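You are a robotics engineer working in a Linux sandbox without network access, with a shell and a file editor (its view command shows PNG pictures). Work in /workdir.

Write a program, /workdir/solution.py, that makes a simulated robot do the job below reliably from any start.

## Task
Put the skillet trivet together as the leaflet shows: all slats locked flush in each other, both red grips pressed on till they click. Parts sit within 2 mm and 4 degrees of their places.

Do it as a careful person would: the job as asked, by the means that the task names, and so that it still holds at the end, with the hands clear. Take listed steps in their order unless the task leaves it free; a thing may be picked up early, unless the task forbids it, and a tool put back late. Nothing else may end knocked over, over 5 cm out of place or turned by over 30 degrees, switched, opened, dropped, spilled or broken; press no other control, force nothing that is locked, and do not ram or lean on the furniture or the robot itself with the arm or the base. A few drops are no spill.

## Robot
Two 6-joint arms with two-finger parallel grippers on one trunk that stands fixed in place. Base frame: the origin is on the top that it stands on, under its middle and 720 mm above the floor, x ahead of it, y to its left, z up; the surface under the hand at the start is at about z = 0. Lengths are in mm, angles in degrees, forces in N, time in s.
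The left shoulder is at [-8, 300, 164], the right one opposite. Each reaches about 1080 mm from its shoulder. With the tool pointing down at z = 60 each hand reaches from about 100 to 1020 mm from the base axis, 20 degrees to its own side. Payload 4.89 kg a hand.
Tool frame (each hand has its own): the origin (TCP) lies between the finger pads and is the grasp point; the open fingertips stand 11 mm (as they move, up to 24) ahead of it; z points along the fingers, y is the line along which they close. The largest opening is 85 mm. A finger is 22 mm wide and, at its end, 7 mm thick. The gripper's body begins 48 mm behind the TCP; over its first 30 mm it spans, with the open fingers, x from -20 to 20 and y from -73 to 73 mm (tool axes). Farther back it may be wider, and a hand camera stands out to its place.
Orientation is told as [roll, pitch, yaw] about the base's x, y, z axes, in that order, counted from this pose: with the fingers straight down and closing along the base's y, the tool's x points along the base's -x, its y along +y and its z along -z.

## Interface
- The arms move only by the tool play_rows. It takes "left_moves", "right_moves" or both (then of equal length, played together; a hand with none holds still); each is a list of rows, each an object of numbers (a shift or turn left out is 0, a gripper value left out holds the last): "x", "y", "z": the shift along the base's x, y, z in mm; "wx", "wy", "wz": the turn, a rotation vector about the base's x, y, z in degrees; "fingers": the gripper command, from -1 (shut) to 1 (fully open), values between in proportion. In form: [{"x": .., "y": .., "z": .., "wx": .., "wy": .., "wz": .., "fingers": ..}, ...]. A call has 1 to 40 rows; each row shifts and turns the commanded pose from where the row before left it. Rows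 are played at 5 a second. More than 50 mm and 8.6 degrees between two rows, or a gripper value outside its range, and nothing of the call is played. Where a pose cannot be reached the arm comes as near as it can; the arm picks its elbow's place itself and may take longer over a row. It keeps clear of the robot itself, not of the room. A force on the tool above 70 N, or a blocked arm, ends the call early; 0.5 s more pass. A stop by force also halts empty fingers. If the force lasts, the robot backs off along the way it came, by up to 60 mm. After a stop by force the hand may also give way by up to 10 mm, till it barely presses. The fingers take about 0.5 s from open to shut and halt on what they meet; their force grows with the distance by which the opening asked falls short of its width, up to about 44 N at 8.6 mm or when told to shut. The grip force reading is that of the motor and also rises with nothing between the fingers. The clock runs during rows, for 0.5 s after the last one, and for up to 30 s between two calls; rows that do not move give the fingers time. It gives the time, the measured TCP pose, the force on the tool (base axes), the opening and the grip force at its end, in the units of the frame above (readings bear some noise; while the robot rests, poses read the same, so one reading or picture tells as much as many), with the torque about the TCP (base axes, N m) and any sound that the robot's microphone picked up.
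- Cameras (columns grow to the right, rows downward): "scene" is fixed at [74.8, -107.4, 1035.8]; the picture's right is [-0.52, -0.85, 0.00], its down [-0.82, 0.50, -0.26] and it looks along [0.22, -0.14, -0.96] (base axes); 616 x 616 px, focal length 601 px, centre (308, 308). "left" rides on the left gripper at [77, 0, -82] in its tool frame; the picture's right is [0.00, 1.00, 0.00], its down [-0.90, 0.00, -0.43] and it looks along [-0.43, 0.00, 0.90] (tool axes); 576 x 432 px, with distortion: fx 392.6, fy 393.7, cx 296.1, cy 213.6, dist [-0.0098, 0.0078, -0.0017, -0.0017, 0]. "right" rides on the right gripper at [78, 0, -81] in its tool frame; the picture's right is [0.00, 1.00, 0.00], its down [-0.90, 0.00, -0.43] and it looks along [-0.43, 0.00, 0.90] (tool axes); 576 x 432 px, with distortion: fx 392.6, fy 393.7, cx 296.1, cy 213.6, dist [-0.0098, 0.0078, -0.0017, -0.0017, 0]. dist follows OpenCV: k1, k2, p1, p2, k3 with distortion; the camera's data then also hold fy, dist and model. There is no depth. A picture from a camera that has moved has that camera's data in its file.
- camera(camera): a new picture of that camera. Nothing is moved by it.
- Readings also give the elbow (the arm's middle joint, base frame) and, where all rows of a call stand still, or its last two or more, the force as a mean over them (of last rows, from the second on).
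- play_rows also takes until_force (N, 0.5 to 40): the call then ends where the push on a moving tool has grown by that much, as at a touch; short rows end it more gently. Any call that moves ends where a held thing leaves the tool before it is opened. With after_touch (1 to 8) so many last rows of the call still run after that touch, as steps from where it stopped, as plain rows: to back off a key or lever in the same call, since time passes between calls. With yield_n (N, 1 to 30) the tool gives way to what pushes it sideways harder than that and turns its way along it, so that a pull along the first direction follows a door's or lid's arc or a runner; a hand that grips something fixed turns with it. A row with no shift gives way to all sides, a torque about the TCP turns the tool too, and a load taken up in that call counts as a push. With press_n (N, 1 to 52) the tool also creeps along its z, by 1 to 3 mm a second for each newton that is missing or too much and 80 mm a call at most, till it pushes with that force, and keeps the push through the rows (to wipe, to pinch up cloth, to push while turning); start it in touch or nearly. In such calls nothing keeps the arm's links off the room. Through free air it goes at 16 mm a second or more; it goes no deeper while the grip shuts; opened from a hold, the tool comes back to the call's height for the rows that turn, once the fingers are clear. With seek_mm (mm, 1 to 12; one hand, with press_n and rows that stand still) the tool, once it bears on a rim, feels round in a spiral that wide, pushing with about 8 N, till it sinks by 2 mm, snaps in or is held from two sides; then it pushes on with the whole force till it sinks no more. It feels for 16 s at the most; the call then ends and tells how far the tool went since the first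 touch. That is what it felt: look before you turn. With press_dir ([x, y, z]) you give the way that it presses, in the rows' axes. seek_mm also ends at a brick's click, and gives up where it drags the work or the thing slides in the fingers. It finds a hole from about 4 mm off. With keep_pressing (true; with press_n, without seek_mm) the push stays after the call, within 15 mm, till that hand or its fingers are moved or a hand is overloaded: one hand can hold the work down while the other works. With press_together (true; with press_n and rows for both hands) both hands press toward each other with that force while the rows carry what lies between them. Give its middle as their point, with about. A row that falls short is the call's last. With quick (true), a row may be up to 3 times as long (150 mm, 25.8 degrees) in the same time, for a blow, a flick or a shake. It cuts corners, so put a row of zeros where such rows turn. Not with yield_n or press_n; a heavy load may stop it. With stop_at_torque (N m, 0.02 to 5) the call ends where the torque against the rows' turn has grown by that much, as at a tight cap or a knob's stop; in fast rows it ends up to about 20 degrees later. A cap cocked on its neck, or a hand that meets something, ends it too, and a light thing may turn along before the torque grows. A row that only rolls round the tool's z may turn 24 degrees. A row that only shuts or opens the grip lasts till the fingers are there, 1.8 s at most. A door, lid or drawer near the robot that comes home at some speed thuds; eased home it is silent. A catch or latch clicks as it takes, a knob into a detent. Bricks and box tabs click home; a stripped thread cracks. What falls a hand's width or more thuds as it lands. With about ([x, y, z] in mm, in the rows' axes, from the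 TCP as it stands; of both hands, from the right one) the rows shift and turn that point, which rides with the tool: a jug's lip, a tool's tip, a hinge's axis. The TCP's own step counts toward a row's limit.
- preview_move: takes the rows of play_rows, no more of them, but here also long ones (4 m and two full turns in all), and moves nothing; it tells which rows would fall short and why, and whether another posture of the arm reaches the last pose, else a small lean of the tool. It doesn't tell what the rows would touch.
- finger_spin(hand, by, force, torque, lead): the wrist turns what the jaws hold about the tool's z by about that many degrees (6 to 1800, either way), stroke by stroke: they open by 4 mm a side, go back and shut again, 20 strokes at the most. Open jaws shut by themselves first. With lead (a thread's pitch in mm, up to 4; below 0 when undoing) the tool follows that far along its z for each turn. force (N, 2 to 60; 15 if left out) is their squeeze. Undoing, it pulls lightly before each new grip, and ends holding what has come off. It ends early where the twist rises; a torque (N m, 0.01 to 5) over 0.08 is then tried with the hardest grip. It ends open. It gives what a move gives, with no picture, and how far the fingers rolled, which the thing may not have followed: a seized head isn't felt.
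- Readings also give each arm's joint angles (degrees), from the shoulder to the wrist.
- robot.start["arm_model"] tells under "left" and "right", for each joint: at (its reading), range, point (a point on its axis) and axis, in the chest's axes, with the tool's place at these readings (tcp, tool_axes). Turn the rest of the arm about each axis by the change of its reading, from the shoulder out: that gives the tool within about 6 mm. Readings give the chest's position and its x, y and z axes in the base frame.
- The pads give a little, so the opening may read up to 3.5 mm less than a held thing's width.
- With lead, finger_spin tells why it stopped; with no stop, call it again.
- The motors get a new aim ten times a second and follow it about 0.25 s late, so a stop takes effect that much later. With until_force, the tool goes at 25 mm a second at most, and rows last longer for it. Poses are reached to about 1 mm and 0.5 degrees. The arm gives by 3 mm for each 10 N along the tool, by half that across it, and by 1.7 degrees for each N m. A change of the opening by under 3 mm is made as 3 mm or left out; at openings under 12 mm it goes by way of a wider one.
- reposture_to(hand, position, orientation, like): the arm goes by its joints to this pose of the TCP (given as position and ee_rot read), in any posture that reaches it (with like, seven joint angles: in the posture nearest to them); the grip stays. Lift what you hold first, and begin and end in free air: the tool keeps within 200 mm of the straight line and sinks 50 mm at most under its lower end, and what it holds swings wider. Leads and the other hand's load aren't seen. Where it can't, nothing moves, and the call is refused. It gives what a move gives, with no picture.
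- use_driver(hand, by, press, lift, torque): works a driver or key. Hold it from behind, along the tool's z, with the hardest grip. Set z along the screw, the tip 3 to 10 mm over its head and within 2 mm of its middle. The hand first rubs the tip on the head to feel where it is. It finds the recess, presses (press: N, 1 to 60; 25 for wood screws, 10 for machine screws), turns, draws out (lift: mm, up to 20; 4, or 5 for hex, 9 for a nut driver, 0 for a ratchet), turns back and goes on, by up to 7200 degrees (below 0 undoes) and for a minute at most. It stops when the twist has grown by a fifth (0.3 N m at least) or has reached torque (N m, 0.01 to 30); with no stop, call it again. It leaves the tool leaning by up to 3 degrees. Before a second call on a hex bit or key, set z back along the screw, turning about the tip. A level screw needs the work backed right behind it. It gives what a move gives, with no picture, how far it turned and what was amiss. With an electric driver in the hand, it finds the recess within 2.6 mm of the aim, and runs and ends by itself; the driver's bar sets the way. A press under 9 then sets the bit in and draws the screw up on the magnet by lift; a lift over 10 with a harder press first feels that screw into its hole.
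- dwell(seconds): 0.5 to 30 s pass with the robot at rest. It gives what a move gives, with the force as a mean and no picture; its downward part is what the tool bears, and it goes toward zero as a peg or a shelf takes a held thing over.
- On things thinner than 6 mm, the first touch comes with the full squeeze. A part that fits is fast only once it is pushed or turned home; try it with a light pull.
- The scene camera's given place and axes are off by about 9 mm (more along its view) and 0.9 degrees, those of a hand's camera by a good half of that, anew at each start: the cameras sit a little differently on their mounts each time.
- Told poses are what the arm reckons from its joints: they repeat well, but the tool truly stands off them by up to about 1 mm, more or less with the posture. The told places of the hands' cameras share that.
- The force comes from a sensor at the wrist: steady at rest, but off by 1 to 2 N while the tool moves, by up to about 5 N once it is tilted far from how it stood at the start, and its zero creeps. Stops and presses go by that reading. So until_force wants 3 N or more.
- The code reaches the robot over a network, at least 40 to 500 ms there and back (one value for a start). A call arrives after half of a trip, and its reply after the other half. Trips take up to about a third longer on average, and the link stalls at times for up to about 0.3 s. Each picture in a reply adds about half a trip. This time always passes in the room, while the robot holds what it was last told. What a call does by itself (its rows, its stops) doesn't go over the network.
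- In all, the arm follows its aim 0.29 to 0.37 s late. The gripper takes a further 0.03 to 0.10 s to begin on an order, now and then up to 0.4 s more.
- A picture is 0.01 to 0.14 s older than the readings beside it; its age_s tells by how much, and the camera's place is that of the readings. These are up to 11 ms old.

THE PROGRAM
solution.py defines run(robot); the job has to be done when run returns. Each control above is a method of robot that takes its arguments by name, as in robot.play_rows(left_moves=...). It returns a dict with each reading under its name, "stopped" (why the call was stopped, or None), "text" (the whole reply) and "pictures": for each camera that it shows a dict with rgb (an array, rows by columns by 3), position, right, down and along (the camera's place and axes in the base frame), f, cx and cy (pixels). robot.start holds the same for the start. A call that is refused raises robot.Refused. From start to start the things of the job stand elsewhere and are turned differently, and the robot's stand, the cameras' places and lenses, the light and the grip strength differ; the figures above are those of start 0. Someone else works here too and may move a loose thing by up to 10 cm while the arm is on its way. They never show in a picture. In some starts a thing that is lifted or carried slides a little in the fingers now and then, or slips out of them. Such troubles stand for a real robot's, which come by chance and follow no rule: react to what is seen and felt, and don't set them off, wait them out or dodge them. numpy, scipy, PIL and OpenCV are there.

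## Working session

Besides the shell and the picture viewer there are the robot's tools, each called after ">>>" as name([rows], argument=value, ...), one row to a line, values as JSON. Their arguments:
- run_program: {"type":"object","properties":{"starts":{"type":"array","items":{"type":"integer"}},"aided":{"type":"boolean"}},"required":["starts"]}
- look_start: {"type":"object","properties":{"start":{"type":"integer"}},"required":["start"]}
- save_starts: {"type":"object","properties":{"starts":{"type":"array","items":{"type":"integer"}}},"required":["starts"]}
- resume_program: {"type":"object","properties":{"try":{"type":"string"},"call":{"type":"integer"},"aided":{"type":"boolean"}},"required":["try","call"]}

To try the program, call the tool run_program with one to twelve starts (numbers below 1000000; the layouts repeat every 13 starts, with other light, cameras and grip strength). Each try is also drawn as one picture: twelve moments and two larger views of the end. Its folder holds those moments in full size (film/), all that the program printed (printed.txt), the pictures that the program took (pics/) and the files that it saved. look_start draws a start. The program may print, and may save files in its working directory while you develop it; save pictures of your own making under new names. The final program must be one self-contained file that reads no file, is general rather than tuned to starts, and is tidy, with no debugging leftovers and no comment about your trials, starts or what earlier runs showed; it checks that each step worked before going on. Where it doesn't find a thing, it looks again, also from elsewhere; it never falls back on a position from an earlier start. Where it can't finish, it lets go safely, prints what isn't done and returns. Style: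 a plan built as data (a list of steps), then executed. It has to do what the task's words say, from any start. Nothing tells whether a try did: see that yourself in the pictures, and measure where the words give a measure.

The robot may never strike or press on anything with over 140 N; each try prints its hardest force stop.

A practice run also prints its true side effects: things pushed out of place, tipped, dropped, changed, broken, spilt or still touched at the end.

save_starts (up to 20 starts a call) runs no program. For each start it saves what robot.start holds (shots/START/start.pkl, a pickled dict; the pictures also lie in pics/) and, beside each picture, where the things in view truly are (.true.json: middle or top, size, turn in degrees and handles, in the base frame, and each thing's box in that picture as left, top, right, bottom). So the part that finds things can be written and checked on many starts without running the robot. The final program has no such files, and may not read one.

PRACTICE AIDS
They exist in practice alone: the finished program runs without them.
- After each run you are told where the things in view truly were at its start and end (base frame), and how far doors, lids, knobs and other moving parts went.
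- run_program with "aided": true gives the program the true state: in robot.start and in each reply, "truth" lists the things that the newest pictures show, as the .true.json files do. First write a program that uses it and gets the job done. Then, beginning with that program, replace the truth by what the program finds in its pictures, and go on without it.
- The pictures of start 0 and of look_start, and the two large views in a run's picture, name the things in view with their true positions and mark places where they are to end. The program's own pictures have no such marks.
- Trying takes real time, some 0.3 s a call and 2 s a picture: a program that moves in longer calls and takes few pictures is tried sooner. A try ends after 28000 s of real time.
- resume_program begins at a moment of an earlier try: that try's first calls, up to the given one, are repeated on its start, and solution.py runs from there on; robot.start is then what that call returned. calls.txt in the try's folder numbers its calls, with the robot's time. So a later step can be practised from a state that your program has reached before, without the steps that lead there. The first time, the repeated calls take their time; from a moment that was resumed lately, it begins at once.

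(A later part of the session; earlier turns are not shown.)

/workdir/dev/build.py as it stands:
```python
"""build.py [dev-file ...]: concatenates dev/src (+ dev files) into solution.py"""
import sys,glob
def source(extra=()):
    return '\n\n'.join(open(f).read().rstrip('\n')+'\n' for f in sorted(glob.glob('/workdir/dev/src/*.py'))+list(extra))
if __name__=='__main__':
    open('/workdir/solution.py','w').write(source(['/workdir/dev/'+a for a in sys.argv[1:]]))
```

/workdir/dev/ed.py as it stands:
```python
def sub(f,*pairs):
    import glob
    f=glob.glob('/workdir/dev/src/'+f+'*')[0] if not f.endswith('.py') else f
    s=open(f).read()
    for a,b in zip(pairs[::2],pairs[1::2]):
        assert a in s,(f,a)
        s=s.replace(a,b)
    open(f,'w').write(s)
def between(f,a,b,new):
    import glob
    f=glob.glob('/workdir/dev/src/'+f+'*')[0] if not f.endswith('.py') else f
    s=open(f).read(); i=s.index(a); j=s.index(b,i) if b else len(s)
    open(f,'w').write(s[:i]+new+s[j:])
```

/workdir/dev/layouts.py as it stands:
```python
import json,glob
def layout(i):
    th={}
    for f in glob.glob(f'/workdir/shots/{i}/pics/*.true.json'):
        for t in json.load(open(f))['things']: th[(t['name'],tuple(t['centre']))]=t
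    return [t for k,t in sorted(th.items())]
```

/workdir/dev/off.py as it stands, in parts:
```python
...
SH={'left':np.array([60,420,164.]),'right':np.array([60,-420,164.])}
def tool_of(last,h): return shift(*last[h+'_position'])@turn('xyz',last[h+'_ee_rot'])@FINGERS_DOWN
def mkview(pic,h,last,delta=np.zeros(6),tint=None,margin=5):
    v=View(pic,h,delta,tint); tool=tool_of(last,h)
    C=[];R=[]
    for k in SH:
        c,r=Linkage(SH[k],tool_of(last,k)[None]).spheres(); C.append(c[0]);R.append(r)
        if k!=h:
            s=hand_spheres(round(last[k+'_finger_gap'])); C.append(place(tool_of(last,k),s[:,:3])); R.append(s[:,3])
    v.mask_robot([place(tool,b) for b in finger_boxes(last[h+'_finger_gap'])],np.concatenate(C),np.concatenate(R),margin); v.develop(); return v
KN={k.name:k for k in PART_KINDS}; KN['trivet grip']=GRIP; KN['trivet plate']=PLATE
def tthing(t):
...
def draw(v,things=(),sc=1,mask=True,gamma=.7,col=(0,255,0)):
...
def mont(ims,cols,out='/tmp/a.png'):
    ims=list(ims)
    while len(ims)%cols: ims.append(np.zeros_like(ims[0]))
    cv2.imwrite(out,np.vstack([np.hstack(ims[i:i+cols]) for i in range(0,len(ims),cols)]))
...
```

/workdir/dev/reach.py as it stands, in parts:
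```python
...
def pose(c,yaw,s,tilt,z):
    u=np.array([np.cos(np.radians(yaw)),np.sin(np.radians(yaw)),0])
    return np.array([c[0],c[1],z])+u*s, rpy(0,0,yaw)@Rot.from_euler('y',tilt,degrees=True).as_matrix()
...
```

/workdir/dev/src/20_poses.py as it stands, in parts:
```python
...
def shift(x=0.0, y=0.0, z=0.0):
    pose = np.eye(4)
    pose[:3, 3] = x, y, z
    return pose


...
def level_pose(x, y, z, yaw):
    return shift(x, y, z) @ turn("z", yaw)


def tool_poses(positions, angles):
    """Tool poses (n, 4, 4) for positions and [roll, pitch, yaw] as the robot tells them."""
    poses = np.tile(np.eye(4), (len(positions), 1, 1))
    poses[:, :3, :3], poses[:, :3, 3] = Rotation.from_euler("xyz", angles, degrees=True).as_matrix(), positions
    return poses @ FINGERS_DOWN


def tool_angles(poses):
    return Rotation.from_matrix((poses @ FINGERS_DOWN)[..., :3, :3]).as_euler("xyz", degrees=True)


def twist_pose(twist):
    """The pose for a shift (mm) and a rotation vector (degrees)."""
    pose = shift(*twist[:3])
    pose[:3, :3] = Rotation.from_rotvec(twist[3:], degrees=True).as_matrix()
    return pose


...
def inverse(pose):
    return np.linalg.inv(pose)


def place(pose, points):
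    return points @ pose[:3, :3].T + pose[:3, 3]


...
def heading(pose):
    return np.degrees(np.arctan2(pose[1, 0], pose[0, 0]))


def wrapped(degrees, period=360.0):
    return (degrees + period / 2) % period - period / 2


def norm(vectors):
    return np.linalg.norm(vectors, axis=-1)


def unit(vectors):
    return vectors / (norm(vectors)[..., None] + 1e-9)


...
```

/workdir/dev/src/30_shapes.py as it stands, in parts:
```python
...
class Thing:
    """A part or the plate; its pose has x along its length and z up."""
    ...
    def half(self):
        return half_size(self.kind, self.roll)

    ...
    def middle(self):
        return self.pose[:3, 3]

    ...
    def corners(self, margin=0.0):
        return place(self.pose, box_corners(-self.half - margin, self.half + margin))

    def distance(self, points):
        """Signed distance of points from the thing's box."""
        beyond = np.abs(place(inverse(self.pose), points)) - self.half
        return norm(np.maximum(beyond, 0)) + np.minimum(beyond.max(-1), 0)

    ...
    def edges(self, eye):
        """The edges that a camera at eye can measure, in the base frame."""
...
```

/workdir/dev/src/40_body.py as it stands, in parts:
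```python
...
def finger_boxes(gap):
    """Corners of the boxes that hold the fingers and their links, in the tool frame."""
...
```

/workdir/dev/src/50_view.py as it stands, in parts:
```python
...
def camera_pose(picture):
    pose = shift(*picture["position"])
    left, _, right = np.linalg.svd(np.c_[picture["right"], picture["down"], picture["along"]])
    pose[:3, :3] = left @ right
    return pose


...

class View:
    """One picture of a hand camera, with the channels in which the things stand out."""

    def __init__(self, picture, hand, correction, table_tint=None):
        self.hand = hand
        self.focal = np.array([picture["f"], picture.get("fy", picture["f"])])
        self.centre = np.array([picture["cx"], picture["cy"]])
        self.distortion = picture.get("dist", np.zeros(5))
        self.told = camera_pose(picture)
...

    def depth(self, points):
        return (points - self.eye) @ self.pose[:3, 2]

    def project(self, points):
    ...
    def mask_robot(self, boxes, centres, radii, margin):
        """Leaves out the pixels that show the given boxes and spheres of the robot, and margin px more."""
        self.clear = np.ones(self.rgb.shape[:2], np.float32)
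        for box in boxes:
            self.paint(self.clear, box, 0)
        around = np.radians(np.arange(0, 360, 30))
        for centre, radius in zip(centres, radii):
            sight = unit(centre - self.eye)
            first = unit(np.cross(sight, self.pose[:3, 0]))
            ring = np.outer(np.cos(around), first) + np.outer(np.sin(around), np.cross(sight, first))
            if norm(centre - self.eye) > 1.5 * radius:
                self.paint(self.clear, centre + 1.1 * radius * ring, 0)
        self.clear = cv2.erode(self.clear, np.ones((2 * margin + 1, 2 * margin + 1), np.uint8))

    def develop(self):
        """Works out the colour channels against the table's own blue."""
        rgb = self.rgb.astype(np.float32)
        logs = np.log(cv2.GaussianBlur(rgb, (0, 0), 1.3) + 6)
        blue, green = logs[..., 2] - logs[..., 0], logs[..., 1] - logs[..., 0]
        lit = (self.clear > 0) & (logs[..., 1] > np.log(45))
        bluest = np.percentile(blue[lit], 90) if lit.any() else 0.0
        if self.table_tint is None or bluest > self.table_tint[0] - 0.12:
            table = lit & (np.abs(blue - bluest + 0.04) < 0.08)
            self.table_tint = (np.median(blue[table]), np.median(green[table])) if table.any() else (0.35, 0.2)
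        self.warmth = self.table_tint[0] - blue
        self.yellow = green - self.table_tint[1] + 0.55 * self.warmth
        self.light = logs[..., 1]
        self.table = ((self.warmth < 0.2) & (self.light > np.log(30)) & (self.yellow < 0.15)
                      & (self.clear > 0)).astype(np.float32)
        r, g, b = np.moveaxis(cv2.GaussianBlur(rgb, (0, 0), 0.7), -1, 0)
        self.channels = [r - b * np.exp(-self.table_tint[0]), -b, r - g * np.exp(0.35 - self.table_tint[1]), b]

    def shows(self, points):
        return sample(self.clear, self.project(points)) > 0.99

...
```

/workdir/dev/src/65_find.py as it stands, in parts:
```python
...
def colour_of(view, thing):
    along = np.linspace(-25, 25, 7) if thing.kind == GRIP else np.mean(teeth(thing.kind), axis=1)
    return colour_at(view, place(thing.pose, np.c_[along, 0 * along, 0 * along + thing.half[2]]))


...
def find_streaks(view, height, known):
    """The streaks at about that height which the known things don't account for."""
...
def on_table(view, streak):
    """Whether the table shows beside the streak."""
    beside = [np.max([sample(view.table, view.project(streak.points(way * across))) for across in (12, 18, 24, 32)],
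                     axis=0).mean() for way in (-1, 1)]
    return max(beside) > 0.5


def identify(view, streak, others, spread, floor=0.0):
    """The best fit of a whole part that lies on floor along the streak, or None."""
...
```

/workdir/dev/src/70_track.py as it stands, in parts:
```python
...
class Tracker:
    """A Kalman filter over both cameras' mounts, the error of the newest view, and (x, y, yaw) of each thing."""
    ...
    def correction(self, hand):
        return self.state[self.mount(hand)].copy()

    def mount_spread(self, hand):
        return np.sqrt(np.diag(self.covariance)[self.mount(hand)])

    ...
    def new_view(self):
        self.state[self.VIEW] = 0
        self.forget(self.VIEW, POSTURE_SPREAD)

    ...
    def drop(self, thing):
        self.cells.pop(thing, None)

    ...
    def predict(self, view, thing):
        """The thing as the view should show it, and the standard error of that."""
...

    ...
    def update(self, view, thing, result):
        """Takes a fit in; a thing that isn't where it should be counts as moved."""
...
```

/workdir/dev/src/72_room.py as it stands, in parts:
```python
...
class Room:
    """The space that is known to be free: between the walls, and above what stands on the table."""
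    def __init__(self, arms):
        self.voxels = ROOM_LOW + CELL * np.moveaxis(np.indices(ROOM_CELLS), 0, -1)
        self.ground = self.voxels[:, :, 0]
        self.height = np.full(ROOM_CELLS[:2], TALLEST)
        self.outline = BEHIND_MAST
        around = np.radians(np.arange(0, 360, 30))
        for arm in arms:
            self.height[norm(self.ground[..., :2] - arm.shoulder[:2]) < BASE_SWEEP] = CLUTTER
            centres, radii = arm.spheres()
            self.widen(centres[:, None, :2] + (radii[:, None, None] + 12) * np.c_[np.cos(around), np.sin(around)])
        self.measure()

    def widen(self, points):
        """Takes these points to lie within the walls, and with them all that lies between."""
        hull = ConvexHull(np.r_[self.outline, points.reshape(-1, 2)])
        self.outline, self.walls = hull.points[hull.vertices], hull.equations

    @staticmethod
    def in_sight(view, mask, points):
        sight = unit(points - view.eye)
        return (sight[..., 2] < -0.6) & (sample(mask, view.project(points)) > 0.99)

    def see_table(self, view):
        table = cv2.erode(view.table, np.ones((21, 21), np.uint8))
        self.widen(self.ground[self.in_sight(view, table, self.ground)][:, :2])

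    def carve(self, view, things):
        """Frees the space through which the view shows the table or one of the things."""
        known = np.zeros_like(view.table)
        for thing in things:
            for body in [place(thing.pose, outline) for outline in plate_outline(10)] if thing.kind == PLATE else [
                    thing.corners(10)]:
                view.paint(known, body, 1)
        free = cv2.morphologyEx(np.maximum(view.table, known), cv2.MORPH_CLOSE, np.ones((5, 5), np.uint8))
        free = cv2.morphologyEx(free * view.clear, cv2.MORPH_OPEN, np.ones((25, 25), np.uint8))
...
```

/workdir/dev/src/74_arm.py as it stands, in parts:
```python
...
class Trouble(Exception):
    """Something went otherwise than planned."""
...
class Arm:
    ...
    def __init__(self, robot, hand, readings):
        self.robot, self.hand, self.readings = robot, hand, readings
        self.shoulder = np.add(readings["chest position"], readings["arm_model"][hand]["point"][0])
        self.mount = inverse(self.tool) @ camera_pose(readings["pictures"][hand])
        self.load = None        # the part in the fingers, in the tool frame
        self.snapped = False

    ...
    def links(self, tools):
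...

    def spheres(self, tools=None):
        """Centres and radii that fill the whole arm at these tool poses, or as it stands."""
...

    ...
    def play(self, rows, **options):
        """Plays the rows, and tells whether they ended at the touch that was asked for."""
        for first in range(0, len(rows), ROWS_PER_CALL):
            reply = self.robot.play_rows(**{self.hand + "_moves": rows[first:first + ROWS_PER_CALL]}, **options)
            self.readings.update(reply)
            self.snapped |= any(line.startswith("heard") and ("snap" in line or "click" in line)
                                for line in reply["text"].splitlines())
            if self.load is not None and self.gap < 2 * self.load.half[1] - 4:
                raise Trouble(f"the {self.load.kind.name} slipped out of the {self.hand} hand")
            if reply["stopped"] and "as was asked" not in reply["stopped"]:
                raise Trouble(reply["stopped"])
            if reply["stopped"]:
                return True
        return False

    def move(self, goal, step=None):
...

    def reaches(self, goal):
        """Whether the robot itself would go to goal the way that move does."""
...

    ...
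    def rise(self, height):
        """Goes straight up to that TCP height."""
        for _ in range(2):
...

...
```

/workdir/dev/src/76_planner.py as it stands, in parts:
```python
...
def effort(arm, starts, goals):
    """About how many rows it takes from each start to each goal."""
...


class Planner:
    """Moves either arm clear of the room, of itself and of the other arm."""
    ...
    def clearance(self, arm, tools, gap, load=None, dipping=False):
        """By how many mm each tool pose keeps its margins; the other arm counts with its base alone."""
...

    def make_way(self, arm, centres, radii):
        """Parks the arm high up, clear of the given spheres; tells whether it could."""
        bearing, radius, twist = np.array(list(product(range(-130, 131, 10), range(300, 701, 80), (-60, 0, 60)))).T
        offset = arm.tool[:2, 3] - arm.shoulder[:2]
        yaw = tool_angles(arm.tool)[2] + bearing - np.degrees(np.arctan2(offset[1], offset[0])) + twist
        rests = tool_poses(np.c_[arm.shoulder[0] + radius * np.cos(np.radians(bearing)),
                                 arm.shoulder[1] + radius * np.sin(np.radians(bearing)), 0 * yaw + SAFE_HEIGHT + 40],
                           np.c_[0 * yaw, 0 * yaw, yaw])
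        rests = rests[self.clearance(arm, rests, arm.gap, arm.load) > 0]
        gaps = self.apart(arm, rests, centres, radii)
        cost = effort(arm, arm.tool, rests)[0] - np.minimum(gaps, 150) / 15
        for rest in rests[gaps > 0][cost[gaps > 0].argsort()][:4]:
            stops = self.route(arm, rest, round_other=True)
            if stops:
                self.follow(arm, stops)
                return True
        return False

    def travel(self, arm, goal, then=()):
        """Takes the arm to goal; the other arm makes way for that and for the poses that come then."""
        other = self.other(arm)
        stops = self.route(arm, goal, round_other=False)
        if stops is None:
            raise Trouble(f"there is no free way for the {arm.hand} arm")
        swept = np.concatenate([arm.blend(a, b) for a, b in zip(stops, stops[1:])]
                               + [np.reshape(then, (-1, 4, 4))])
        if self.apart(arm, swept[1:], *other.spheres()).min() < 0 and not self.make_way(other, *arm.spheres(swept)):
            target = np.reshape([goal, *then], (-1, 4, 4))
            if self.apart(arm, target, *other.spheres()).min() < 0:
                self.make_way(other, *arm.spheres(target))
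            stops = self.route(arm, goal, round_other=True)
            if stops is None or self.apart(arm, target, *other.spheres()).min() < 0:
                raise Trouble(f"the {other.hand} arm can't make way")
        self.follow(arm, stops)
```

```bash
cd /workdir && python3 - <<'E'
exec(open('/workdir/dev/ed.py').read())
between('50','class View:','    def depth(self','''class Shot:
    """What a hand's camera was pointed at: the picture, its told pose, and the robot's shape just then."""

    def __init__(self, arm, other, picture, tool=None):
        self.hand, self.picture = arm.hand, picture
        self.told = camera_pose(picture) if tool is None else tool @ arm.mount
        self.tool = self.told @ inverse(arm.mount)
        self.boxes = [place(self.tool, box) for box in finger_boxes(arm.gap)]
        centres, radii = arm.links(self.tool).spheres(("foot", "column", "shoulder", "upper", "elbow", "forearm"))
        self.centres, self.radii = map(np.concatenate, zip((centres[0], radii), other.spheres()))


class View:
    """A shot through a corrected camera, with the channels in which the things stand out."""

    def __init__(self, shot, correction, margin):
        picture = shot.picture
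        self.hand, self.told, self.tool = shot.hand, shot.told, shot.tool
        self.focal = np.array([picture["f"], picture.get("fy", picture["f"])])
        self.centre = np.array([picture["cx"], picture["cy"]])
        self.distortion = picture.get("dist", np.zeros(5))
        self.pose = self.told @ twist_pose(correction)
        self.eye = self.pose[:3, 3]
        self.rgb = np.asarray(picture["rgb"])
        self.mask_robot(shot.boxes, shot.centres, shot.radii, margin)

''')
between('50','        around = np.radians(np.arange(0, 360, 30))','        self.clear = cv2.erode','''        around = np.radians(np.arange(0, 360, 30))[:, None, None]
        sight = centres - self.eye
        first = unit(np.cross(sight, self.pose[:3, 0]))
        rings = centres + 1.1 * radii[:, None] * (np.cos(around) * first + np.sin(around) * np.cross(unit(sight), first))
        ahead = (self.depth(rings).min(0) > 5) & (norm(sight) > 1.5 * radii)
        for outline in self.project(rings[:, ahead]).round().astype(np.int32).transpose(1, 0, 2):
            cv2.fillConvexPoly(self.clear, outline.copy(), 0)
''')
sub('50','''    def develop(self):
        """Works out the colour channels against the table's own blue."""
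''','''    def develop(self, table_tint):
        """Works out the colour channels against the table's own blue, as it is seen here or was seen before."""
        self.table_tint = table_tint
''')
E
cat > dev/src/80_scene.py <<'E'
# ---------------------------------------------------------------- what the pictures have shown

RESTING = (0.6, 0.5, 0.3)       # spread of z, roll and pitch of a thing that lies flat, seen by a known camera


class Scene:
    """The plate and the loose parts, kept up to date picture by picture."""

    def __init__(self, arms, room):
        self.arms, self.room = arms, room
        self.tracker = Tracker()
        self.plate = Thing(PLATE, shift(z=PLATE_TOP / 2))
        self.parts = []
        self.tints = dict.fromkeys(HANDS)
        self.hints = []             # points at which the newest picture shows what may be a part

    @property
    def plate_known(self):
        return self.plate in self.tracker.cells

    @property
    def things(self):
        return [self.plate] * self.plate_known + self.parts

    def loose(self, kind):
        return [part for part in self.parts if part.kind == kind]

    def add(self, part, spread=ANYWHERE):
        self.parts.append(part)
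        self.tracker.put(part, spread)

    def remove(self, thing):
        self.tracker.drop(thing)
        self.parts = [part for part in self.parts if part is not thing]

    def shoot(self, arm, tool=None):
        """Takes a picture; given a tool pose, only imagines one from there."""
        other = self.arms[1 - self.arms.index(arm)]
        return Shot(arm, other, arm.picture() if tool is None else arm.readings["pictures"][arm.hand], tool)

    def view(self, shot):
        margin = 4 + int(4 * self.tracker.mount_spread(shot.hand)[:2].max())
        return View(shot, self.tracker.correction(shot.hand), margin)

    def develop(self, shot):
        view = self.view(shot)
        view.develop(self.tints[shot.hand])
        self.tints[shot.hand] = view.table_tint
        self.tracker.new_view()
        return view

    def seen(self, view, thing):
        """The thing's pose as this view has it."""
        return self.tracker.predict(view, thing)[0].pose

    def follow(self, view, thing, extra=()):
        """Looks for the thing where it should be, and forgets it if it plainly isn't there."""
        if not view.shows(thing.edges(view.eye).points).any():
            return None
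        expected, spread = self.tracker.predict(view, thing)
        others = [other for other in [*self.things, *extra] if other is not thing]
        result = fit(view, expected, spread + (0.5, 0.5, 0.2, 0.1, 0.1, 0.3), others,
                     reach=np.minimum(2.5 * spread[[0, 1, 2, 5]] + (3, 3, 0.5, 1.5), (30, 30, 20, 12)))
        if result.good and (thing.kind == PLATE or colour_of(view, result.thing) == thing.kind.colour):
            self.tracker.update(view, thing, result)
            return result
        squarely = unit(view.eye - thing.middle)[2] > 0.8
        if result.in_view > (0.3 if squarely else 0.6) and (squarely or result.support < 0.3):
            self.remove(thing)
        return None

    def watch_plate(self, view, extra=()):
        """Measures the plate, wherever in the view it lies."""
        result = self.follow(view, self.plate, extra) if self.plate_known else None
        if result is None:
            doubt = self.tracker.mount_spread(view.hand)
            spread = np.add(RESTING, (doubt[:3].max(), doubt[3:].max(), doubt[3:].max()))
            result = find_plate(view, self.plate, [*self.parts, *extra], spread)
            if result is not None:
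                self.plate.pose = level_pose(*result.thing.middle[:2], PLATE_TOP / 2, heading(result.thing.pose))
                self.tracker.put(self.plate)
                self.tracker.update(view, self.plate, result)
        return result

    def watch_parts(self, view, extra=()):
        """Measures the known parts, takes new ones in, and returns those that the view shows."""
        found = [part for part in list(self.parts) if self.follow(view, part, extra)]
        self.hints = []
        for streak in find_streaks(view, 16.0, [*self.things, *extra]):
            if not on_table(view, streak):
                continue
            result = identify(view, streak, [*self.things, *extra], RESTING)
            if result is None:
                self.hints.extend(streak.points())
            elif all(part.distance(result.thing.middle) > 2 for part in found):
                part = result.thing.at(level_pose(*result.thing.middle[:2], result.thing.half[2],
                                                  heading(result.thing.pose)))
                for stale in [other for other in self.parts if other.distance(part.middle) < 2]:
                    self.remove(stale)
                self.add(part)
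                self.tracker.update(view, part, result)
                found.append(part)
        return found
E
cat > dev/src/82_survey.py <<'E'
# ---------------------------------------------------------------- looking round

WORK_RADIUS = 470.0     # the kit is laid out within this of its plate


class Survey:
    """Chooses where to look from, and looks."""

    def __init__(self, arms, planner, scene):
        self.arms, self.planner, self.scene, self.room = arms, planner, scene, scene.room
        self.random = np.random.default_rng(1)
        self.shots = []

    def viewpoints(self, arm, aims, heights):
        """Free tool poses whose camera points at the aims, each at some turn, lean and height."""
        count = len(aims)
        angles = np.c_[np.zeros(count), self.random.choice([0, 0, 12, 24], count), self.random.uniform(-180, 180, count)]
        tools = tool_poses(np.c_[np.zeros((count, 2)), self.random.choice(heights, count)], angles)
        cameras = tools @ arm.mount
        sight = cameras[:, :3, 2] + 0.15 * cameras[:, :3, 1]
        hits = cameras[:, :3, 3] - sight * (cameras[:, 2, 3] / sight[:, 2])[:, None]
        tools[:, :2, 3] = aims[:, :2] - hits[:, :2]
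        return tools[self.planner.clearance(arm, tools, arm.gap, arm.load) > 0]

    @staticmethod
    def quality(view, points):
        """How well a view shows each of the points, from 0 to 1."""
        return view.shows(points) * np.clip((unit(view.eye - points)[:, 2] - 0.72) / 0.12, 0, 1)

    def go_and_shoot(self, arms, aims, heights, worth):
        """Takes a picture from the viewpoint whose view has the most worth for the effort."""
        choices = []
        for arm in arms:
            tools = self.viewpoints(arm, aims, heights)[:80]
            for tool, rows in zip(tools, effort(arm, arm.tool, tools)[0] if len(tools) else []):
                choices.append((worth(self.scene.view(self.scene.shoot(arm, tool))) / (1 + rows / 70), arm, tool))
        for _, arm, tool in sorted(choices, key=lambda choice: -choice[0])[:6]:
            if self.planner.travel(arm, tool):
                return self.scene.shoot(arm)
        raise Trouble("no viewpoint can be reached")

    def scatter(self, points, spread, weights=None, count=400):
        picks = self.random.choice(len(points), count, p=None if weights is None else weights / weights.sum())
        return points[picks] + self.random.normal(0, spread, (count, 3)) * (1, 1, 0)

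    def explore(self, arms, centre, reach, take, done, looks):
        """Looks round centre, first where nothing was looked at yet or a hint lies, till done."""
        points = self.room.ground[::3, ::3].reshape(-1, 3)
        points = points[(norm(points - centre * (1, 1, 0)) < 2 * reach) & (points[:, 0] > -80)]
        wanted = np.exp(-(norm(points - centre * (1, 1, 0)) / reach) ** 4) + 1e-6
        for arm in self.arms:
            wanted[norm(points[:, :2] - arm.shoulder[:2]) < 90] = 0
        hinted = np.zeros(len(points))

        def note(view):
            quality = self.quality(view, points)
            wanted[:] *= 1 - 0.93 * quality
            hinted[:] *= 1 - quality
            if self.scene.hints:
                hinted[cdist(points, self.scene.hints).min(1) < 45] = 1

        for shot in self.shots:
            note(take(shot))
        self.shots = []
        for _ in range(looks):
            if done():
                break
            weights = wanted * (1 + 60 * hinted)
            note(take(self.go_and_shoot(arms, self.scatter(points, 30, weights), (SAFE_HEIGHT, SAFE_HEIGHT, 260),
                                        lambda view: weights @ self.quality(view, points))))
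        return done()

    def take_plate(self, shot):
        view = self.scene.develop(shot)
        self.room.see_table(view)
        self.scene.hints = []
        self.scene.watch_plate(view)
        return view

    def take_all(self, shot):
        view = self.scene.develop(shot)
        self.room.see_table(view)
        self.scene.watch_plate(view)
        self.scene.watch_parts(view)
        self.room.carve(view, self.scene.things)
        return view

    def find_plate(self):
        """Lifts both hands over all that stands on the table, and looks for the plate."""
        for arm in self.arms:
            arm.rise(SAFE_HEIGHT)
        self.shots = [self.scene.shoot(arm) for arm in self.arms]
        between = np.mean([arm.tool[:3, 3] for arm in self.arms], axis=0) * (0.65, 1, 0)
        if not self.explore(self.arms, between, 330, self.take_plate, lambda: self.scene.plate_known, 14):
            raise Trouble("the plate is nowhere to be seen")

    def calibrate(self, arm):
        """Looks at the plate from all round, till it is known how the camera sits on the hand."""
        bearings = []

        def bearing(view):
            return np.degrees(np.arctan2(*(view.eye - self.scene.plate.middle)[1::-1]))

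        def worth(view):
            rim = self.scene.plate.edges(view.eye).points
            novelty = min([abs(wrapped(heading(view.tool) - earlier)) for earlier in bearings] + [120])
            return (view.shows(rim).mean() + self.quality(view, rim).mean()) ** 2 * (15 + novelty)

        for _ in range(7):
            aims = self.scatter(self.scene.plate.middle[None], 45)
            self.shots.append(self.go_and_shoot([arm], aims, (SAFE_HEIGHT, 250, 190), worth))
            view = self.scene.develop(self.shots[-1])
            self.room.see_table(view)
            if self.scene.watch_plate(view):
                bearings.append(heading(view.tool))
            if len(bearings) >= 3 and self.scene.tracker.mount_spread(arm.hand)[:3].max() < 1.5:
                return
        raise Trouble(f"the {arm.hand} camera doesn't show the plate well enough")

    def look_past_plate(self):
        """Looks back at the plate from far beyond it, to learn how much room the things behind it leave."""
        target = self.scene.plate.middle + (330, 0, 0)
        behind = target + np.array([(x, y, 0) for x in (-190, -150) for y in range(-200, 201, 50)])
        self.shots.append(self.go_and_shoot(
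            self.arms, self.scatter(behind.mean(0)[None], 50), (SAFE_HEIGHT,),
            lambda view: view.shows(behind).mean() * np.exp(-(norm((view.eye - target)[:2]) / 130) ** 2)))

    def lacking(self, slots):
        return [kind for kind in PART_KINDS if len(self.scene.loose(kind)) < sum(slot.kind == kind for slot in slots)]

    def find_parts(self):
        self.explore(self.arms, self.scene.plate.middle, WORK_RADIUS, self.take_all,
                     lambda: not self.lacking(SLOTS), 16)
E
python3 - <<'E'
exec(open('/workdir/dev/ed.py').read())
sub('82','''        def bearing(view):
            return np.degrees(np.arctan2(*(view.eye - self.scene.plate.middle)[1::-1]))

''','','bearings','headings')
between('76','    @staticmethod\n    def follow','    def make_way','''    @staticmethod
    def follow(arm, stops):
        """Goes along the stops for as long as the robot agrees, and tells whether it got to the last."""
        for stop in stops[1:]:
            if not arm.reaches(stop):
                return False
            arm.move(stop)
        return True

''')
sub('76','''            if stops:
                self.follow(arm, stops)
                return True
''','''            if stops and self.follow(arm, stops):
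                return True
''','''        """Takes the arm to goal; the other arm makes way for that and for the poses that come then."""''','''        """Takes the arm to goal if there is a way; the other arm makes room for that and for the poses that come then."""''',
'''            raise Trouble(f"there is no free way for the {arm.hand} arm")''','''            return False''',
'''                raise Trouble(f"the {other.hand} arm can't make way")
        self.follow(arm, stops)''','''                return False
        return self.follow(arm, stops)''')
sub('74','''            self.readings.update(reply)
''','''            self.readings.update({name: value for name, value in reply.items() if name != "pictures"})
''')
E
cat > dev/log.py <<'E'
# ---- dev logging (not part of the final program)
import sys,pickle,time,os
np.set_printoptions(precision=2,suppress=True,linewidth=200)
_L=open('log.txt','w',buffering=1); _t0=time.time(); _S={'n':0,'calls':0,'clock':0,'truth':None,'shots':[]}
def L(*a): print(f"[{_S['calls']}|{_S['clock']:.0f}]",*a,file=_L)
def st(T): return np.r_[T[:3,3],tool_angles(T)].round(1).tolist()
def nm(t): return ''.join(w[0] for w in t.kind.name.split())+('' if t.roll==0 else f'/{t.roll}')+f"({t.middle[0]:.1f},{t.middle[1]:.1f},{t.middle[2]:.1f})@{heading(t.pose):.1f}"
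class Spy:
    def __init__(s,r): s.r=r; s.start=r.start; s.Refused=r.Refused
    def __getattr__(s,name):
        def f(**kw):
            rep=getattr(s.r,name)(**kw); _S['calls']+=1
            if rep.get('clock'): _S['clock']=rep['clock']
            if rep.get('truth'): _S['truth']=rep['truth']
            if name=='preview_move':
                if 'fall short' in rep['text']: L('PREVIEW',rep['text'][:200])
            elif name!='camera':
                h='left' if 'left_moves' in kw else 'right'; rows=kw.get(h+'_moves',[])
                ex=[l for l in rep['text'].split('\n') if l.startswith('heard')]
                L(' ',h[0],len(rows),{k:v for k,v in kw.items() if not k.endswith('moves')} or '',rep[h+'_position'],rep[h+'_ee_rot'],'F',rep[h+'_ft_force'],'gap',rep[h+'_finger_gap'],(rep['stopped'] or '')[:110],ex or '')
            return rep
        return f
def wrap(cls,name,after):
    f=getattr(cls,name)
    def g(*a,**k):
        t=time.process_time(); r=f(*a,**k); after(r,time.process_time()-t,*a,**k); return r
    setattr(cls,name,g)
def terr(t):
    best=None
    for q in _S['truth'] or []:
        n={'trivet plate':'plate','trivet grip':'red grip'}.get(q['name'],q['name'])
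        if n==t.kind.name:
            e=np.r_[t.middle[:2]-q['centre'][:2],wrapped(heading(t.pose)-q['yaw']-(90 if t.kind==GRIP else 0),180)]
            if best is None or norm(e[:2])<norm(best[:2]): best=e
    return '' if best is None else f'err{best.round(1).tolist()}'
def _shot(r,dt,s,arm,tool=None):
    if tool is None:
        r.n=_S['n']; _S['n']+=1; L('SHOT',r.n,arm.hand,st(r.tool))
        d=dict(vars(r)); d['picture']=dict(r.picture); d['picture']['rgb']=cv2.imencode('.png',np.asarray(r.picture['rgb']))[1]
        d.update(correction=s.tracker.correction(arm.hand),tint=s.tints[arm.hand],truth=_S['truth'],things=[(t.kind.name,t.pose,t.roll,[SLOTS.index(k) for k in t.filled]) for t in s.things],load=arm.load and (arm.load.kind.name,arm.load.pose,arm.load.roll))
        pickle.dump(d,open(f'shot{r.n:03d}.pkl','wb'))
wrap(Scene,'shoot',_shot)
wrap(Scene,'watch_plate',lambda r,dt,s,v,*a:L('   plate',r and f'{r.in_view:.2f} {r.support:.2f} {nm(s.plate)} {terr(s.plate)}','known' if s.plate_known else 'UNKNOWN',s.tracker.correction(v.hand),s.tracker.mount_spread(v.hand).max().round(2)))
wrap(Scene,'watch_parts',lambda r,dt,s,v,*a:L('   parts',len(r),'of',len(s.parts),'hints',len(s.hints)//12,f'{dt:.1f}s'))
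wrap(Scene,'add',lambda r,dt,s,p,*a:L('   +',nm(p),terr(p)))
wrap(Scene,'remove',lambda r,dt,s,p:L('   -',nm(p)))
wrap(Planner,'route',lambda r,dt,s,arm,goal,round_other:(r is None or len(r)>2 or dt>.5) and L('  route',arm.hand,st(goal),r and len(r),round_other,f'{dt:.1f}s'))
wrap(Planner,'make_way',lambda r,dt,s,arm,*a:L('  make_way',arm.hand,r,f'{dt:.1f}s'))
E
cat > dev/x_survey.py <<'E'
def run(robot):
    robot=Spy(robot); readings=dict(robot.start)
    arms=[Arm(robot,h,readings) for h in HANDS]; room=Room(arms); planner=Planner(arms,room); scene=Scene(arms,room); sv=Survey(arms,planner,scene)
    try:
        sv.find_plate()
        for a in arms: sv.calibrate(a)
        sv.look_past_plate(); sv.find_parts()
    except Trouble as t: print('TROUBLE',t)
    print(len(scene.parts),_S['n'],'shots',_S['clock'],round(time.time()-_t0),round(time.process_time()))
    pickle.dump(dict(height=room.height,outline=room.outline,things=[(t.kind.name,t.pose,t.roll) for t in scene.things],readings=readings,mounts=[a.mount for a in arms],state=scene.tracker.state[:12]),open('survey.pkl','wb'))
E
python3 dev/build.py log.py x_survey.py && cd /tmp && python3 -c "import sys; sys.path.insert(0,'/workdir'); import solution"
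```

```text
(no output)
```

```bash
cd /workdir && python3 - <<'E'
exec(open('/workdir/dev/ed.py').read())
sub('82','''                return self.scene.shoot(arm)
''','''                self.shots.append(self.scene.shoot(arm))
                return self.shots[-1]
''','''        self.shots = []
        for _ in range(looks):''','''        for _ in range(looks):''',
'''            self.shots.append(self.go_and_shoot([arm], aims, (SAFE_HEIGHT, 250, 190), worth))
            view = self.scene.develop(self.shots[-1])''','''            view = self.scene.develop(self.go_and_shoot([arm], aims, (SAFE_HEIGHT, 250, 190), worth))''',
'''        self.shots.append(self.go_and_shoot(
            self.arms, self.scatter(behind.mean(0)[None], 50), (SAFE_HEIGHT,),
            lambda view: view.shows(behind).mean() * np.exp(-(norm((view.eye - target)[:2]) / 130) ** 2)))''','''        self.go_and_shoot(self.arms, self.scatter(behind.mean(0)[None], 50), (SAFE_HEIGHT,),
                          lambda view: view.shows(behind).mean() * np.exp(-(norm((view.eye - target)[:2]) / 130) ** 2))''')
E
python3 dev/build.py log.py x_survey.py
```

```text
(no output)
```

>>> run_program(starts=[0], aided=true)

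```text
start 0: the program ran to its end; ended at 85 s after 54 calls; force stops 0; side effects: none; picture: runs/008_start0/film.png
truly, at the start (base frame, mm): trivet plate middle [311.0, -295.0, 10.0], turned 11.0 degrees; short pale slat middle [154.0, 16.0, 11.0], turned -87.0 degrees; short dark slat middle [326.0, -604.0, 11.0], turned -90.0 degrees; long pale slat middle [280.0, -599.0, 11.0], turned -84.0 degrees; long dark slat middle [78.0, -157.0, 11.0], turned -100.0 degrees; long pale slat middle [325.0, -3.0, 11.0], turned -89.0 degrees; long dark slat middle [221.0, -625.0, 11.0], turned -83.0 degrees; long pale slat middle [362.0, -584.0, 11.0], turned -86.0 degrees; long dark slat middle [363.0, 2.0, 11.0], turned -91.0 degrees; long pale slat middle [414.0, -13.0, 11.0], turned -84.0 degrees; long dark slat middle [400.0, -609.0, 11.0], turned -90.0 degrees; short pale slat middle [69.0, -560.0, 11.0], turned -3.0 degrees; short dark slat middle [243.0, -15.0, 11.0], turned -105.0 degrees; trivet grip middle [559.0, 16.0, 10.0], turned 114.0 degrees; trivet grip middle [510.0, -589.0, 10.0], turned 180.0 degrees; leaflet middle [614.0, -273.0, 133.0], turned -92.0 degrees
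truly, at the end (base frame, mm): trivet plate middle [311.0, -295.0, 10.0], turned 11.0 degrees; short pale slat middle [154.0, 16.0, 11.0], turned -87.0 degrees; short dark slat middle [326.0, -604.0, 11.0], turned -90.0 degrees; long pale slat middle [280.0, -599.0, 11.0], turned -84.0 degrees; long dark slat middle [78.0, -157.0, 11.0], turned -100.0 degrees; long pale slat middle [325.0, -3.0, 11.0], turned -89.0 degrees; long dark slat middle [221.0, -625.0, 11.0], turned -83.0 degrees; long pale slat middle [362.0, -584.0, 11.0], turned -86.0 degrees; long dark slat middle [363.0, 2.0, 11.0], turned -91.0 degrees; long pale slat middle [414.0, -13.0, 11.0], turned -84.0 degrees; long dark slat middle [400.0, -609.0, 11.0], turned -90.0 degrees; short pale slat middle [69.0, -560.0, 11.0], turned -3.0 degrees; short dark slat middle [243.0, -15.0, 11.0], turned -105.0 degrees; trivet grip middle [559.0, 16.0, 10.0], turned 114.0 degrees; trivet grip middle [510.0, -589.0, 10.0], turned 180.0 degrees; pillar middle [427.0, 170.0, 75.0], turned -90.0 degrees
14 14 shots 84.5 127 9
```

```bash
cd /workdir && cut -c1-170 runs/008_start0/log.txt | grep -v "^\[[0-9|]*\]   [lr] " ; ls runs/008_start0/pics | wc -l
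```

```text
[3|3] SHOT 0 left [560.5, -19.5, 340.1, -0.0, -0.0, -0.0]
[4|3] SHOT 1 right [417.1, -453.7, 340.0, 0.0, 0.1, -0.0]
[4|3]    plate None UNKNOWN [0. 0. 0. 0. 0. 0.] 8.0
[4|3]    plate 0.41 1.00 p(309.8,-302.8,4.0)@11.2 err[-1.2, -7.8, 0.2] known [ 0.01  0.46 -1.8  -0.85 -0.46 -0.22] 5.99
[7|9] SHOT 2 left [471.2, -199.0, 340.1, -0.0, 0.2, -152.8]
[7|9]    plate 0.78 0.99 p(315.8,-299.0,4.0)@11.2 err[4.8, -4.0, 0.2] known [0.36 3.2  1.27 0.44 0.2  0.2 ] 4.94
[10|13] SHOT 3 left [345.8, -74.4, 340.0, 0.2, -0.3, -78.8]
[10|13]    plate 0.84 1.00 p(313.8,-294.6,4.0)@11.1 err[2.8, 0.4, 0.1] known [-2.11 -0.5   1.5   0.03 -0.06  0.23] 2.79
[13|16] SHOT 4 left [344.9, -91.4, 339.7, 0.1, -0.0, -110.4]
[13|16]    plate 0.92 1.00 p(313.9,-294.7,4.0)@11.2 err[2.9, 0.3, 0.2] known [-2.38 -0.55  1.65  0.04 -0.03  0.15] 2.33
[13|16]   route left [420.5, -228.9, 340.0, 0.0, 24.0, 108.6] 3 False 0.0s
[18|25] SHOT 5 left [422.1, -228.3, 341.0, -0.4, 23.8, 108.1]
[18|25]    plate 0.87 1.00 p(313.5,-293.9,4.0)@11.1 err[2.5, 1.1, 0.1] known [-1.34 -1.08  1.51  0.05 -0.21  0.2 ] 1.49
[21|30] SHOT 6 right [468.2, -466.2, 339.8, 0.3, 0.1, 134.1]
[21|30]    plate 0.97 1.00 p(313.3,-294.0,4.0)@10.8 err[2.3, 1.0, -0.2] known [ 7.89  9.79 -2.02  0.07 -0.78  0.13] 2.04
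[21|30]   route right [469.4, -149.9, 340.0, 0.0, 0.0, -136.7] 3 False 0.0s
[23|34]   make_way left True 0.1s
[28|44] SHOT 7 right [470.5, -149.5, 340.1, -0.1, -0.3, -136.6]
[28|44]    plate 0.91 0.99 p(312.8,-294.3,4.0)@10.8 err[1.8, 0.7, -0.2] known [ 6.3   8.42 -1.76  0.   -0.55  0.1 ] 1.74
[28|44]   route right [304.5, -349.8, 340.0, 0.0, 24.0, -101.2] 4 False 0.2s
[35|52] SHOT 8 right [305.3, -349.2, 340.5, 0.0, 23.7, -101.3]
[35|52]    plate 0.87 1.00 p(312.5,-294.4,4.0)@10.7 err[1.5, 0.6, -0.3] known [ 6.91  7.5  -1.56 -0.08 -0.56  0.1 ] 1.62
[35|52]   route right [360.8, -471.2, 340.0, 0.0, 0.0, 88.7] 4 False 0.1s
[42|62] SHOT 9 right [361.1, -472.7, 339.1, -0.1, 0.2, 88.9]
[42|62]    plate 0.88 1.00 p(312.3,-294.7,4.0)@10.7 err[1.3, 0.3, -0.3] known [ 7.18  7.62 -1.52 -0.12 -0.62  0.04] 1.5
[45|65] SHOT 10 right [356.5, -513.7, 340.6, -0.0, 0.1, 115.6]
[45|65]    plate 0.93 0.98 p(312.3,-294.9,4.0)@10.8 err[1.3, 0.1, -0.2] known [ 6.48  8.22 -1.49 -0.07 -0.54 -0.02] 1.37
[48|69] SHOT 11 right [592.8, -258.7, 339.4, -0.1, 12.0, 171.0]
[48|69]    plate None known [-0.34 -1.28  1.85 -0.02 -0.3   0.5 ] 1.48
[48|69]    + rg(560.5,17.5,10.0)@24.1 err[1.5, 1.5, 0.1]
[48|69]    parts 1 of 1 hints 1 0.1s
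[48|69]    plate 0.41 1.00 p(312.3,-294.9,4.0)@10.8 err[1.3, 0.1, -0.2] known [ 7.11  7.84 -1.45 -0.11 -0.61 -0.01] 1.28
[48|69]    + lps(359.6,-582.6,11.0)@93.7 err[-2.4, 1.4, -0.3]
[48|69]    + lds(397.3,-607.9,11.0)@88.9 err[-2.7, 1.1, -1.1]
[48|69]    + rg(508.1,-589.0,10.0)@89.2 err[-1.9, 0.0, -0.8]
[48|69]    parts 3 of 4 hints 2 0.2s
[48|69]    plate 0.93 0.99 p(312.3,-294.8,4.0)@10.8 err[1.3, 0.2, -0.2] known [-0.25 -0.61  1.76  0.04 -0.31  0.51] 1.34
[48|69]    parts 1 of 4 hints 11 0.1s
[48|69]    plate 0.90 1.00 p(312.3,-294.7,4.0)@10.8 err[1.3, 0.3, -0.2] known [ 0.02 -0.95  1.81 -0.01 -0.36  0.56] 1.22
[48|69]    + lds(81.6,-154.5,11.0)@-100.3 err[3.6, 2.5, -0.3]
[48|69]    parts 4 of 5 hints 8 0.1s
[48|69]    plate 0.96 1.00 p(312.2,-294.9,4.0)@11.0 err[1.2, 0.1, -0.0] known [-0.78 -0.43  1.84  0.03 -0.31  0.31] 1.04
[48|69]    parts 3 of 5 hints 8 0.1s
[48|69]    plate 0.89 1.00 p(312.4,-294.6,4.0)@11.0 err[1.4, 0.4, -0.0] known [-0.31 -0.71  1.63  0.04 -0.35  0.31] 0.9
[48|69]    parts 0 of 5 hints 5 0.1s
[48|69]    plate 1.00 1.00 p(312.4,-294.7,4.0)@11.0 err[1.4, 0.3, -0.0] known [ 5.06  8.95 -1.45 -0.01 -0.39 -0.17] 0.96
[48|69]    + sds(324.1,-604.0,11.0)@89.5 err[-1.9, -0.0, -0.5]
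[48|69]    parts 3 of 6 hints 6 0.3s
[48|69]    plate 0.93 0.99 p(312.3,-294.9,4.0)@11.0 err[1.3, 0.1, 0.0] known [ 2.63  9.54 -1.76  0.07 -0.13 -0.22] 0.78
[48|69]    + sds(243.8,-15.9,11.0)@-105.6 err[0.8, -0.9, -0.6]
[48|69]    + sps(275.7,-568.0,11.0)@-84.6 err[206.7, -8.0, -81.6]
[48|69]    parts 5 of 8 hints 8 0.2s
[48|69]    plate 0.87 1.00 p(312.1,-294.9,4.0)@11.0 err[1.1, 0.1, 0.0] known [ 3.21  9.22 -1.76  0.04 -0.18 -0.22] 0.69
[48|69]    parts 5 of 8 hints 1 0.1s
[48|69]    plate 0.90 1.00 p(312.1,-295.0,4.0)@11.0 err[1.1, -0.0, 0.0] known [ 2.86  9.08 -1.67  0.01 -0.14 -0.22] 0.64
[48|69]    parts 5 of 8 hints 9 0.3s
[48|69]    plate 0.92 0.99 p(312.0,-295.1,4.0)@11.0 err[1.0, -0.1, 0.0] known [ 2.44  8.73 -1.64 -0.03 -0.1  -0.25] 0.57
[48|69]    - sps(276.9,-566.8,11.0)@-84.7
[48|69]    parts 4 of 7 hints 6 0.1s
[48|69]    plate 0.49 0.99 p(312.0,-295.1,4.0)@11.1 err[1.0, -0.1, 0.1] known [ 2.07  8.82 -1.67 -0.03 -0.06 -0.27] 0.52
[48|69]    - rg(561.1,15.8,10.0)@24.3
[48|69]    parts 1 of 6 hints 9 0.1s
[51|80] SHOT 12 right [228.1, -562.2, 339.3, 0.3, 0.2, -83.8]
[51|80]    plate None known [ 2.05  8.8  -1.67 -0.03 -0.06 -0.27] 0.52
[51|80]    + sps(69.2,-558.3,11.0)@-3.2 err[0.2, 1.7, -0.2]
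[51|80]    + lds(221.6,-624.1,11.0)@97.1 err[0.6, 0.9, 0.1]
[51|80]    + lps(280.0,-598.1,11.0)@95.3 err[-0.0, 0.9, -0.7]
[51|80]    parts 7 of 9 hints 3 0.3s
[54|84] SHOT 13 left [339.4, -47.2, 340.2, -0.2, -0.2, 71.5]
[54|84]    plate None known [-0.5  -0.49  1.74  0.03 -0.33  0.22] 0.77
[54|84]    + sps(155.6,17.3,11.0)@92.5 err[1.6, 1.3, -0.5]
[54|84]    + lps(326.7,-1.1,11.0)@91.2 err[1.7, 1.9, 0.2]
[54|84]    + lds(364.0,3.7,11.0)@89.0 err[1.0, 1.7, -0.0]
[54|84]    + lps(415.5,-11.9,11.0)@96.4 err[1.5, 1.1, 0.4]
[54|84]    + rg(559.4,16.7,10.0)@24.1 err[0.4, 0.7, 0.1]
[54|84]    parts 6 of 14 hints 5 0.5s
34
```

```bash
cd /workdir && python3 - <<'E'
s=open('dev/off.py').read()
a=s.index('def mkview'); b=s.index('KN=')
s=s[:a]+'''def shot(run,n):
    d=pickle.load(open(glob.glob(f'/workdir/runs/{run}*/shot{n:03d}.pkl')[0],'rb')); d['picture']['rgb']=cv2.imdecode(d['picture']['rgb'],-1)
    s=Shot.__new__(Shot); s.__dict__.update(d)
    s.things=[Thing(KN[k],p,r,[SLOTS[i] for i in f]) for k,p,r,f in d['things']]
    s.load=d['load'] and Thing(KN[d['load'][0]],d['load'][1],d['load'][2]); return s
def sview(s,corr=None,margin=6):
    v=View(s,s.correction if corr is None else corr,margin); v.develop(s.tint); return v
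def mkview(pic,h,last,delta=np.zeros(6),tint=None,margin=5):
    rd=dict(last); arms=[Arm.__new__(Arm) for _ in range(2)]
    for a,k in zip(arms,(h,'left' if h=='right' else 'right')): a.hand=k; a.readings=rd; a.shoulder=SH[k]; a.load=None
    arms[0].mount=inverse(arms[0].tool)@camera_pose(pic)
    v=View(Shot(*arms,pic),delta,margin); v.develop(tint); return v
def heightmap(height,outline,things=()):
    im=cv2.applyColorMap((height/270*255).astype('u1'),cv2.COLORMAP_JET); im=cv2.resize(im,None,fx=3,fy=3,interpolation=cv2.INTER_NEAREST)
    px=lambda p:(((p[:,:2]-ROOM_LOW[:2])/CELL+.5)*3)[:,::-1].round().astype('i4')
    cv2.polylines(im,[px(outline)],True,(255,255,255))
    for t in things: cv2.polylines(im,[cv2.convexHull(px(t.corners()))],True,(0,255,0) if t.kind.colour=='pale' else (255,255,0))
    return np.ascontiguousarray(im[::-1,::-1])
'''+s[b:]
s=s.replace("KN['trivet grip']=GRIP;","KN['plate']=PLATE; KN['trivet grip']=GRIP;")
open('dev/off.py','w').write(s)
E
export OMP_NUM_THREADS=1 OPENBLAS_NUM_THREADS=1; python3 - <<'E'
exec(open('dev/off.py').read())
S=pickle.load(open('runs/008_start0/survey.pkl','rb')); T=[Thing(KN[k],p,r) for k,p,r in S['things']]
ims=[]
for n in (7,11):
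    s=shot('008',n); ims.append(draw(sview(s,S['state'][6:12]),T))
h=heightmap(S['height'],S['outline'],T); ims.append(cv2.resize(h,(576,432)))
mont(ims,3)
E
```

```text
(no output)
```

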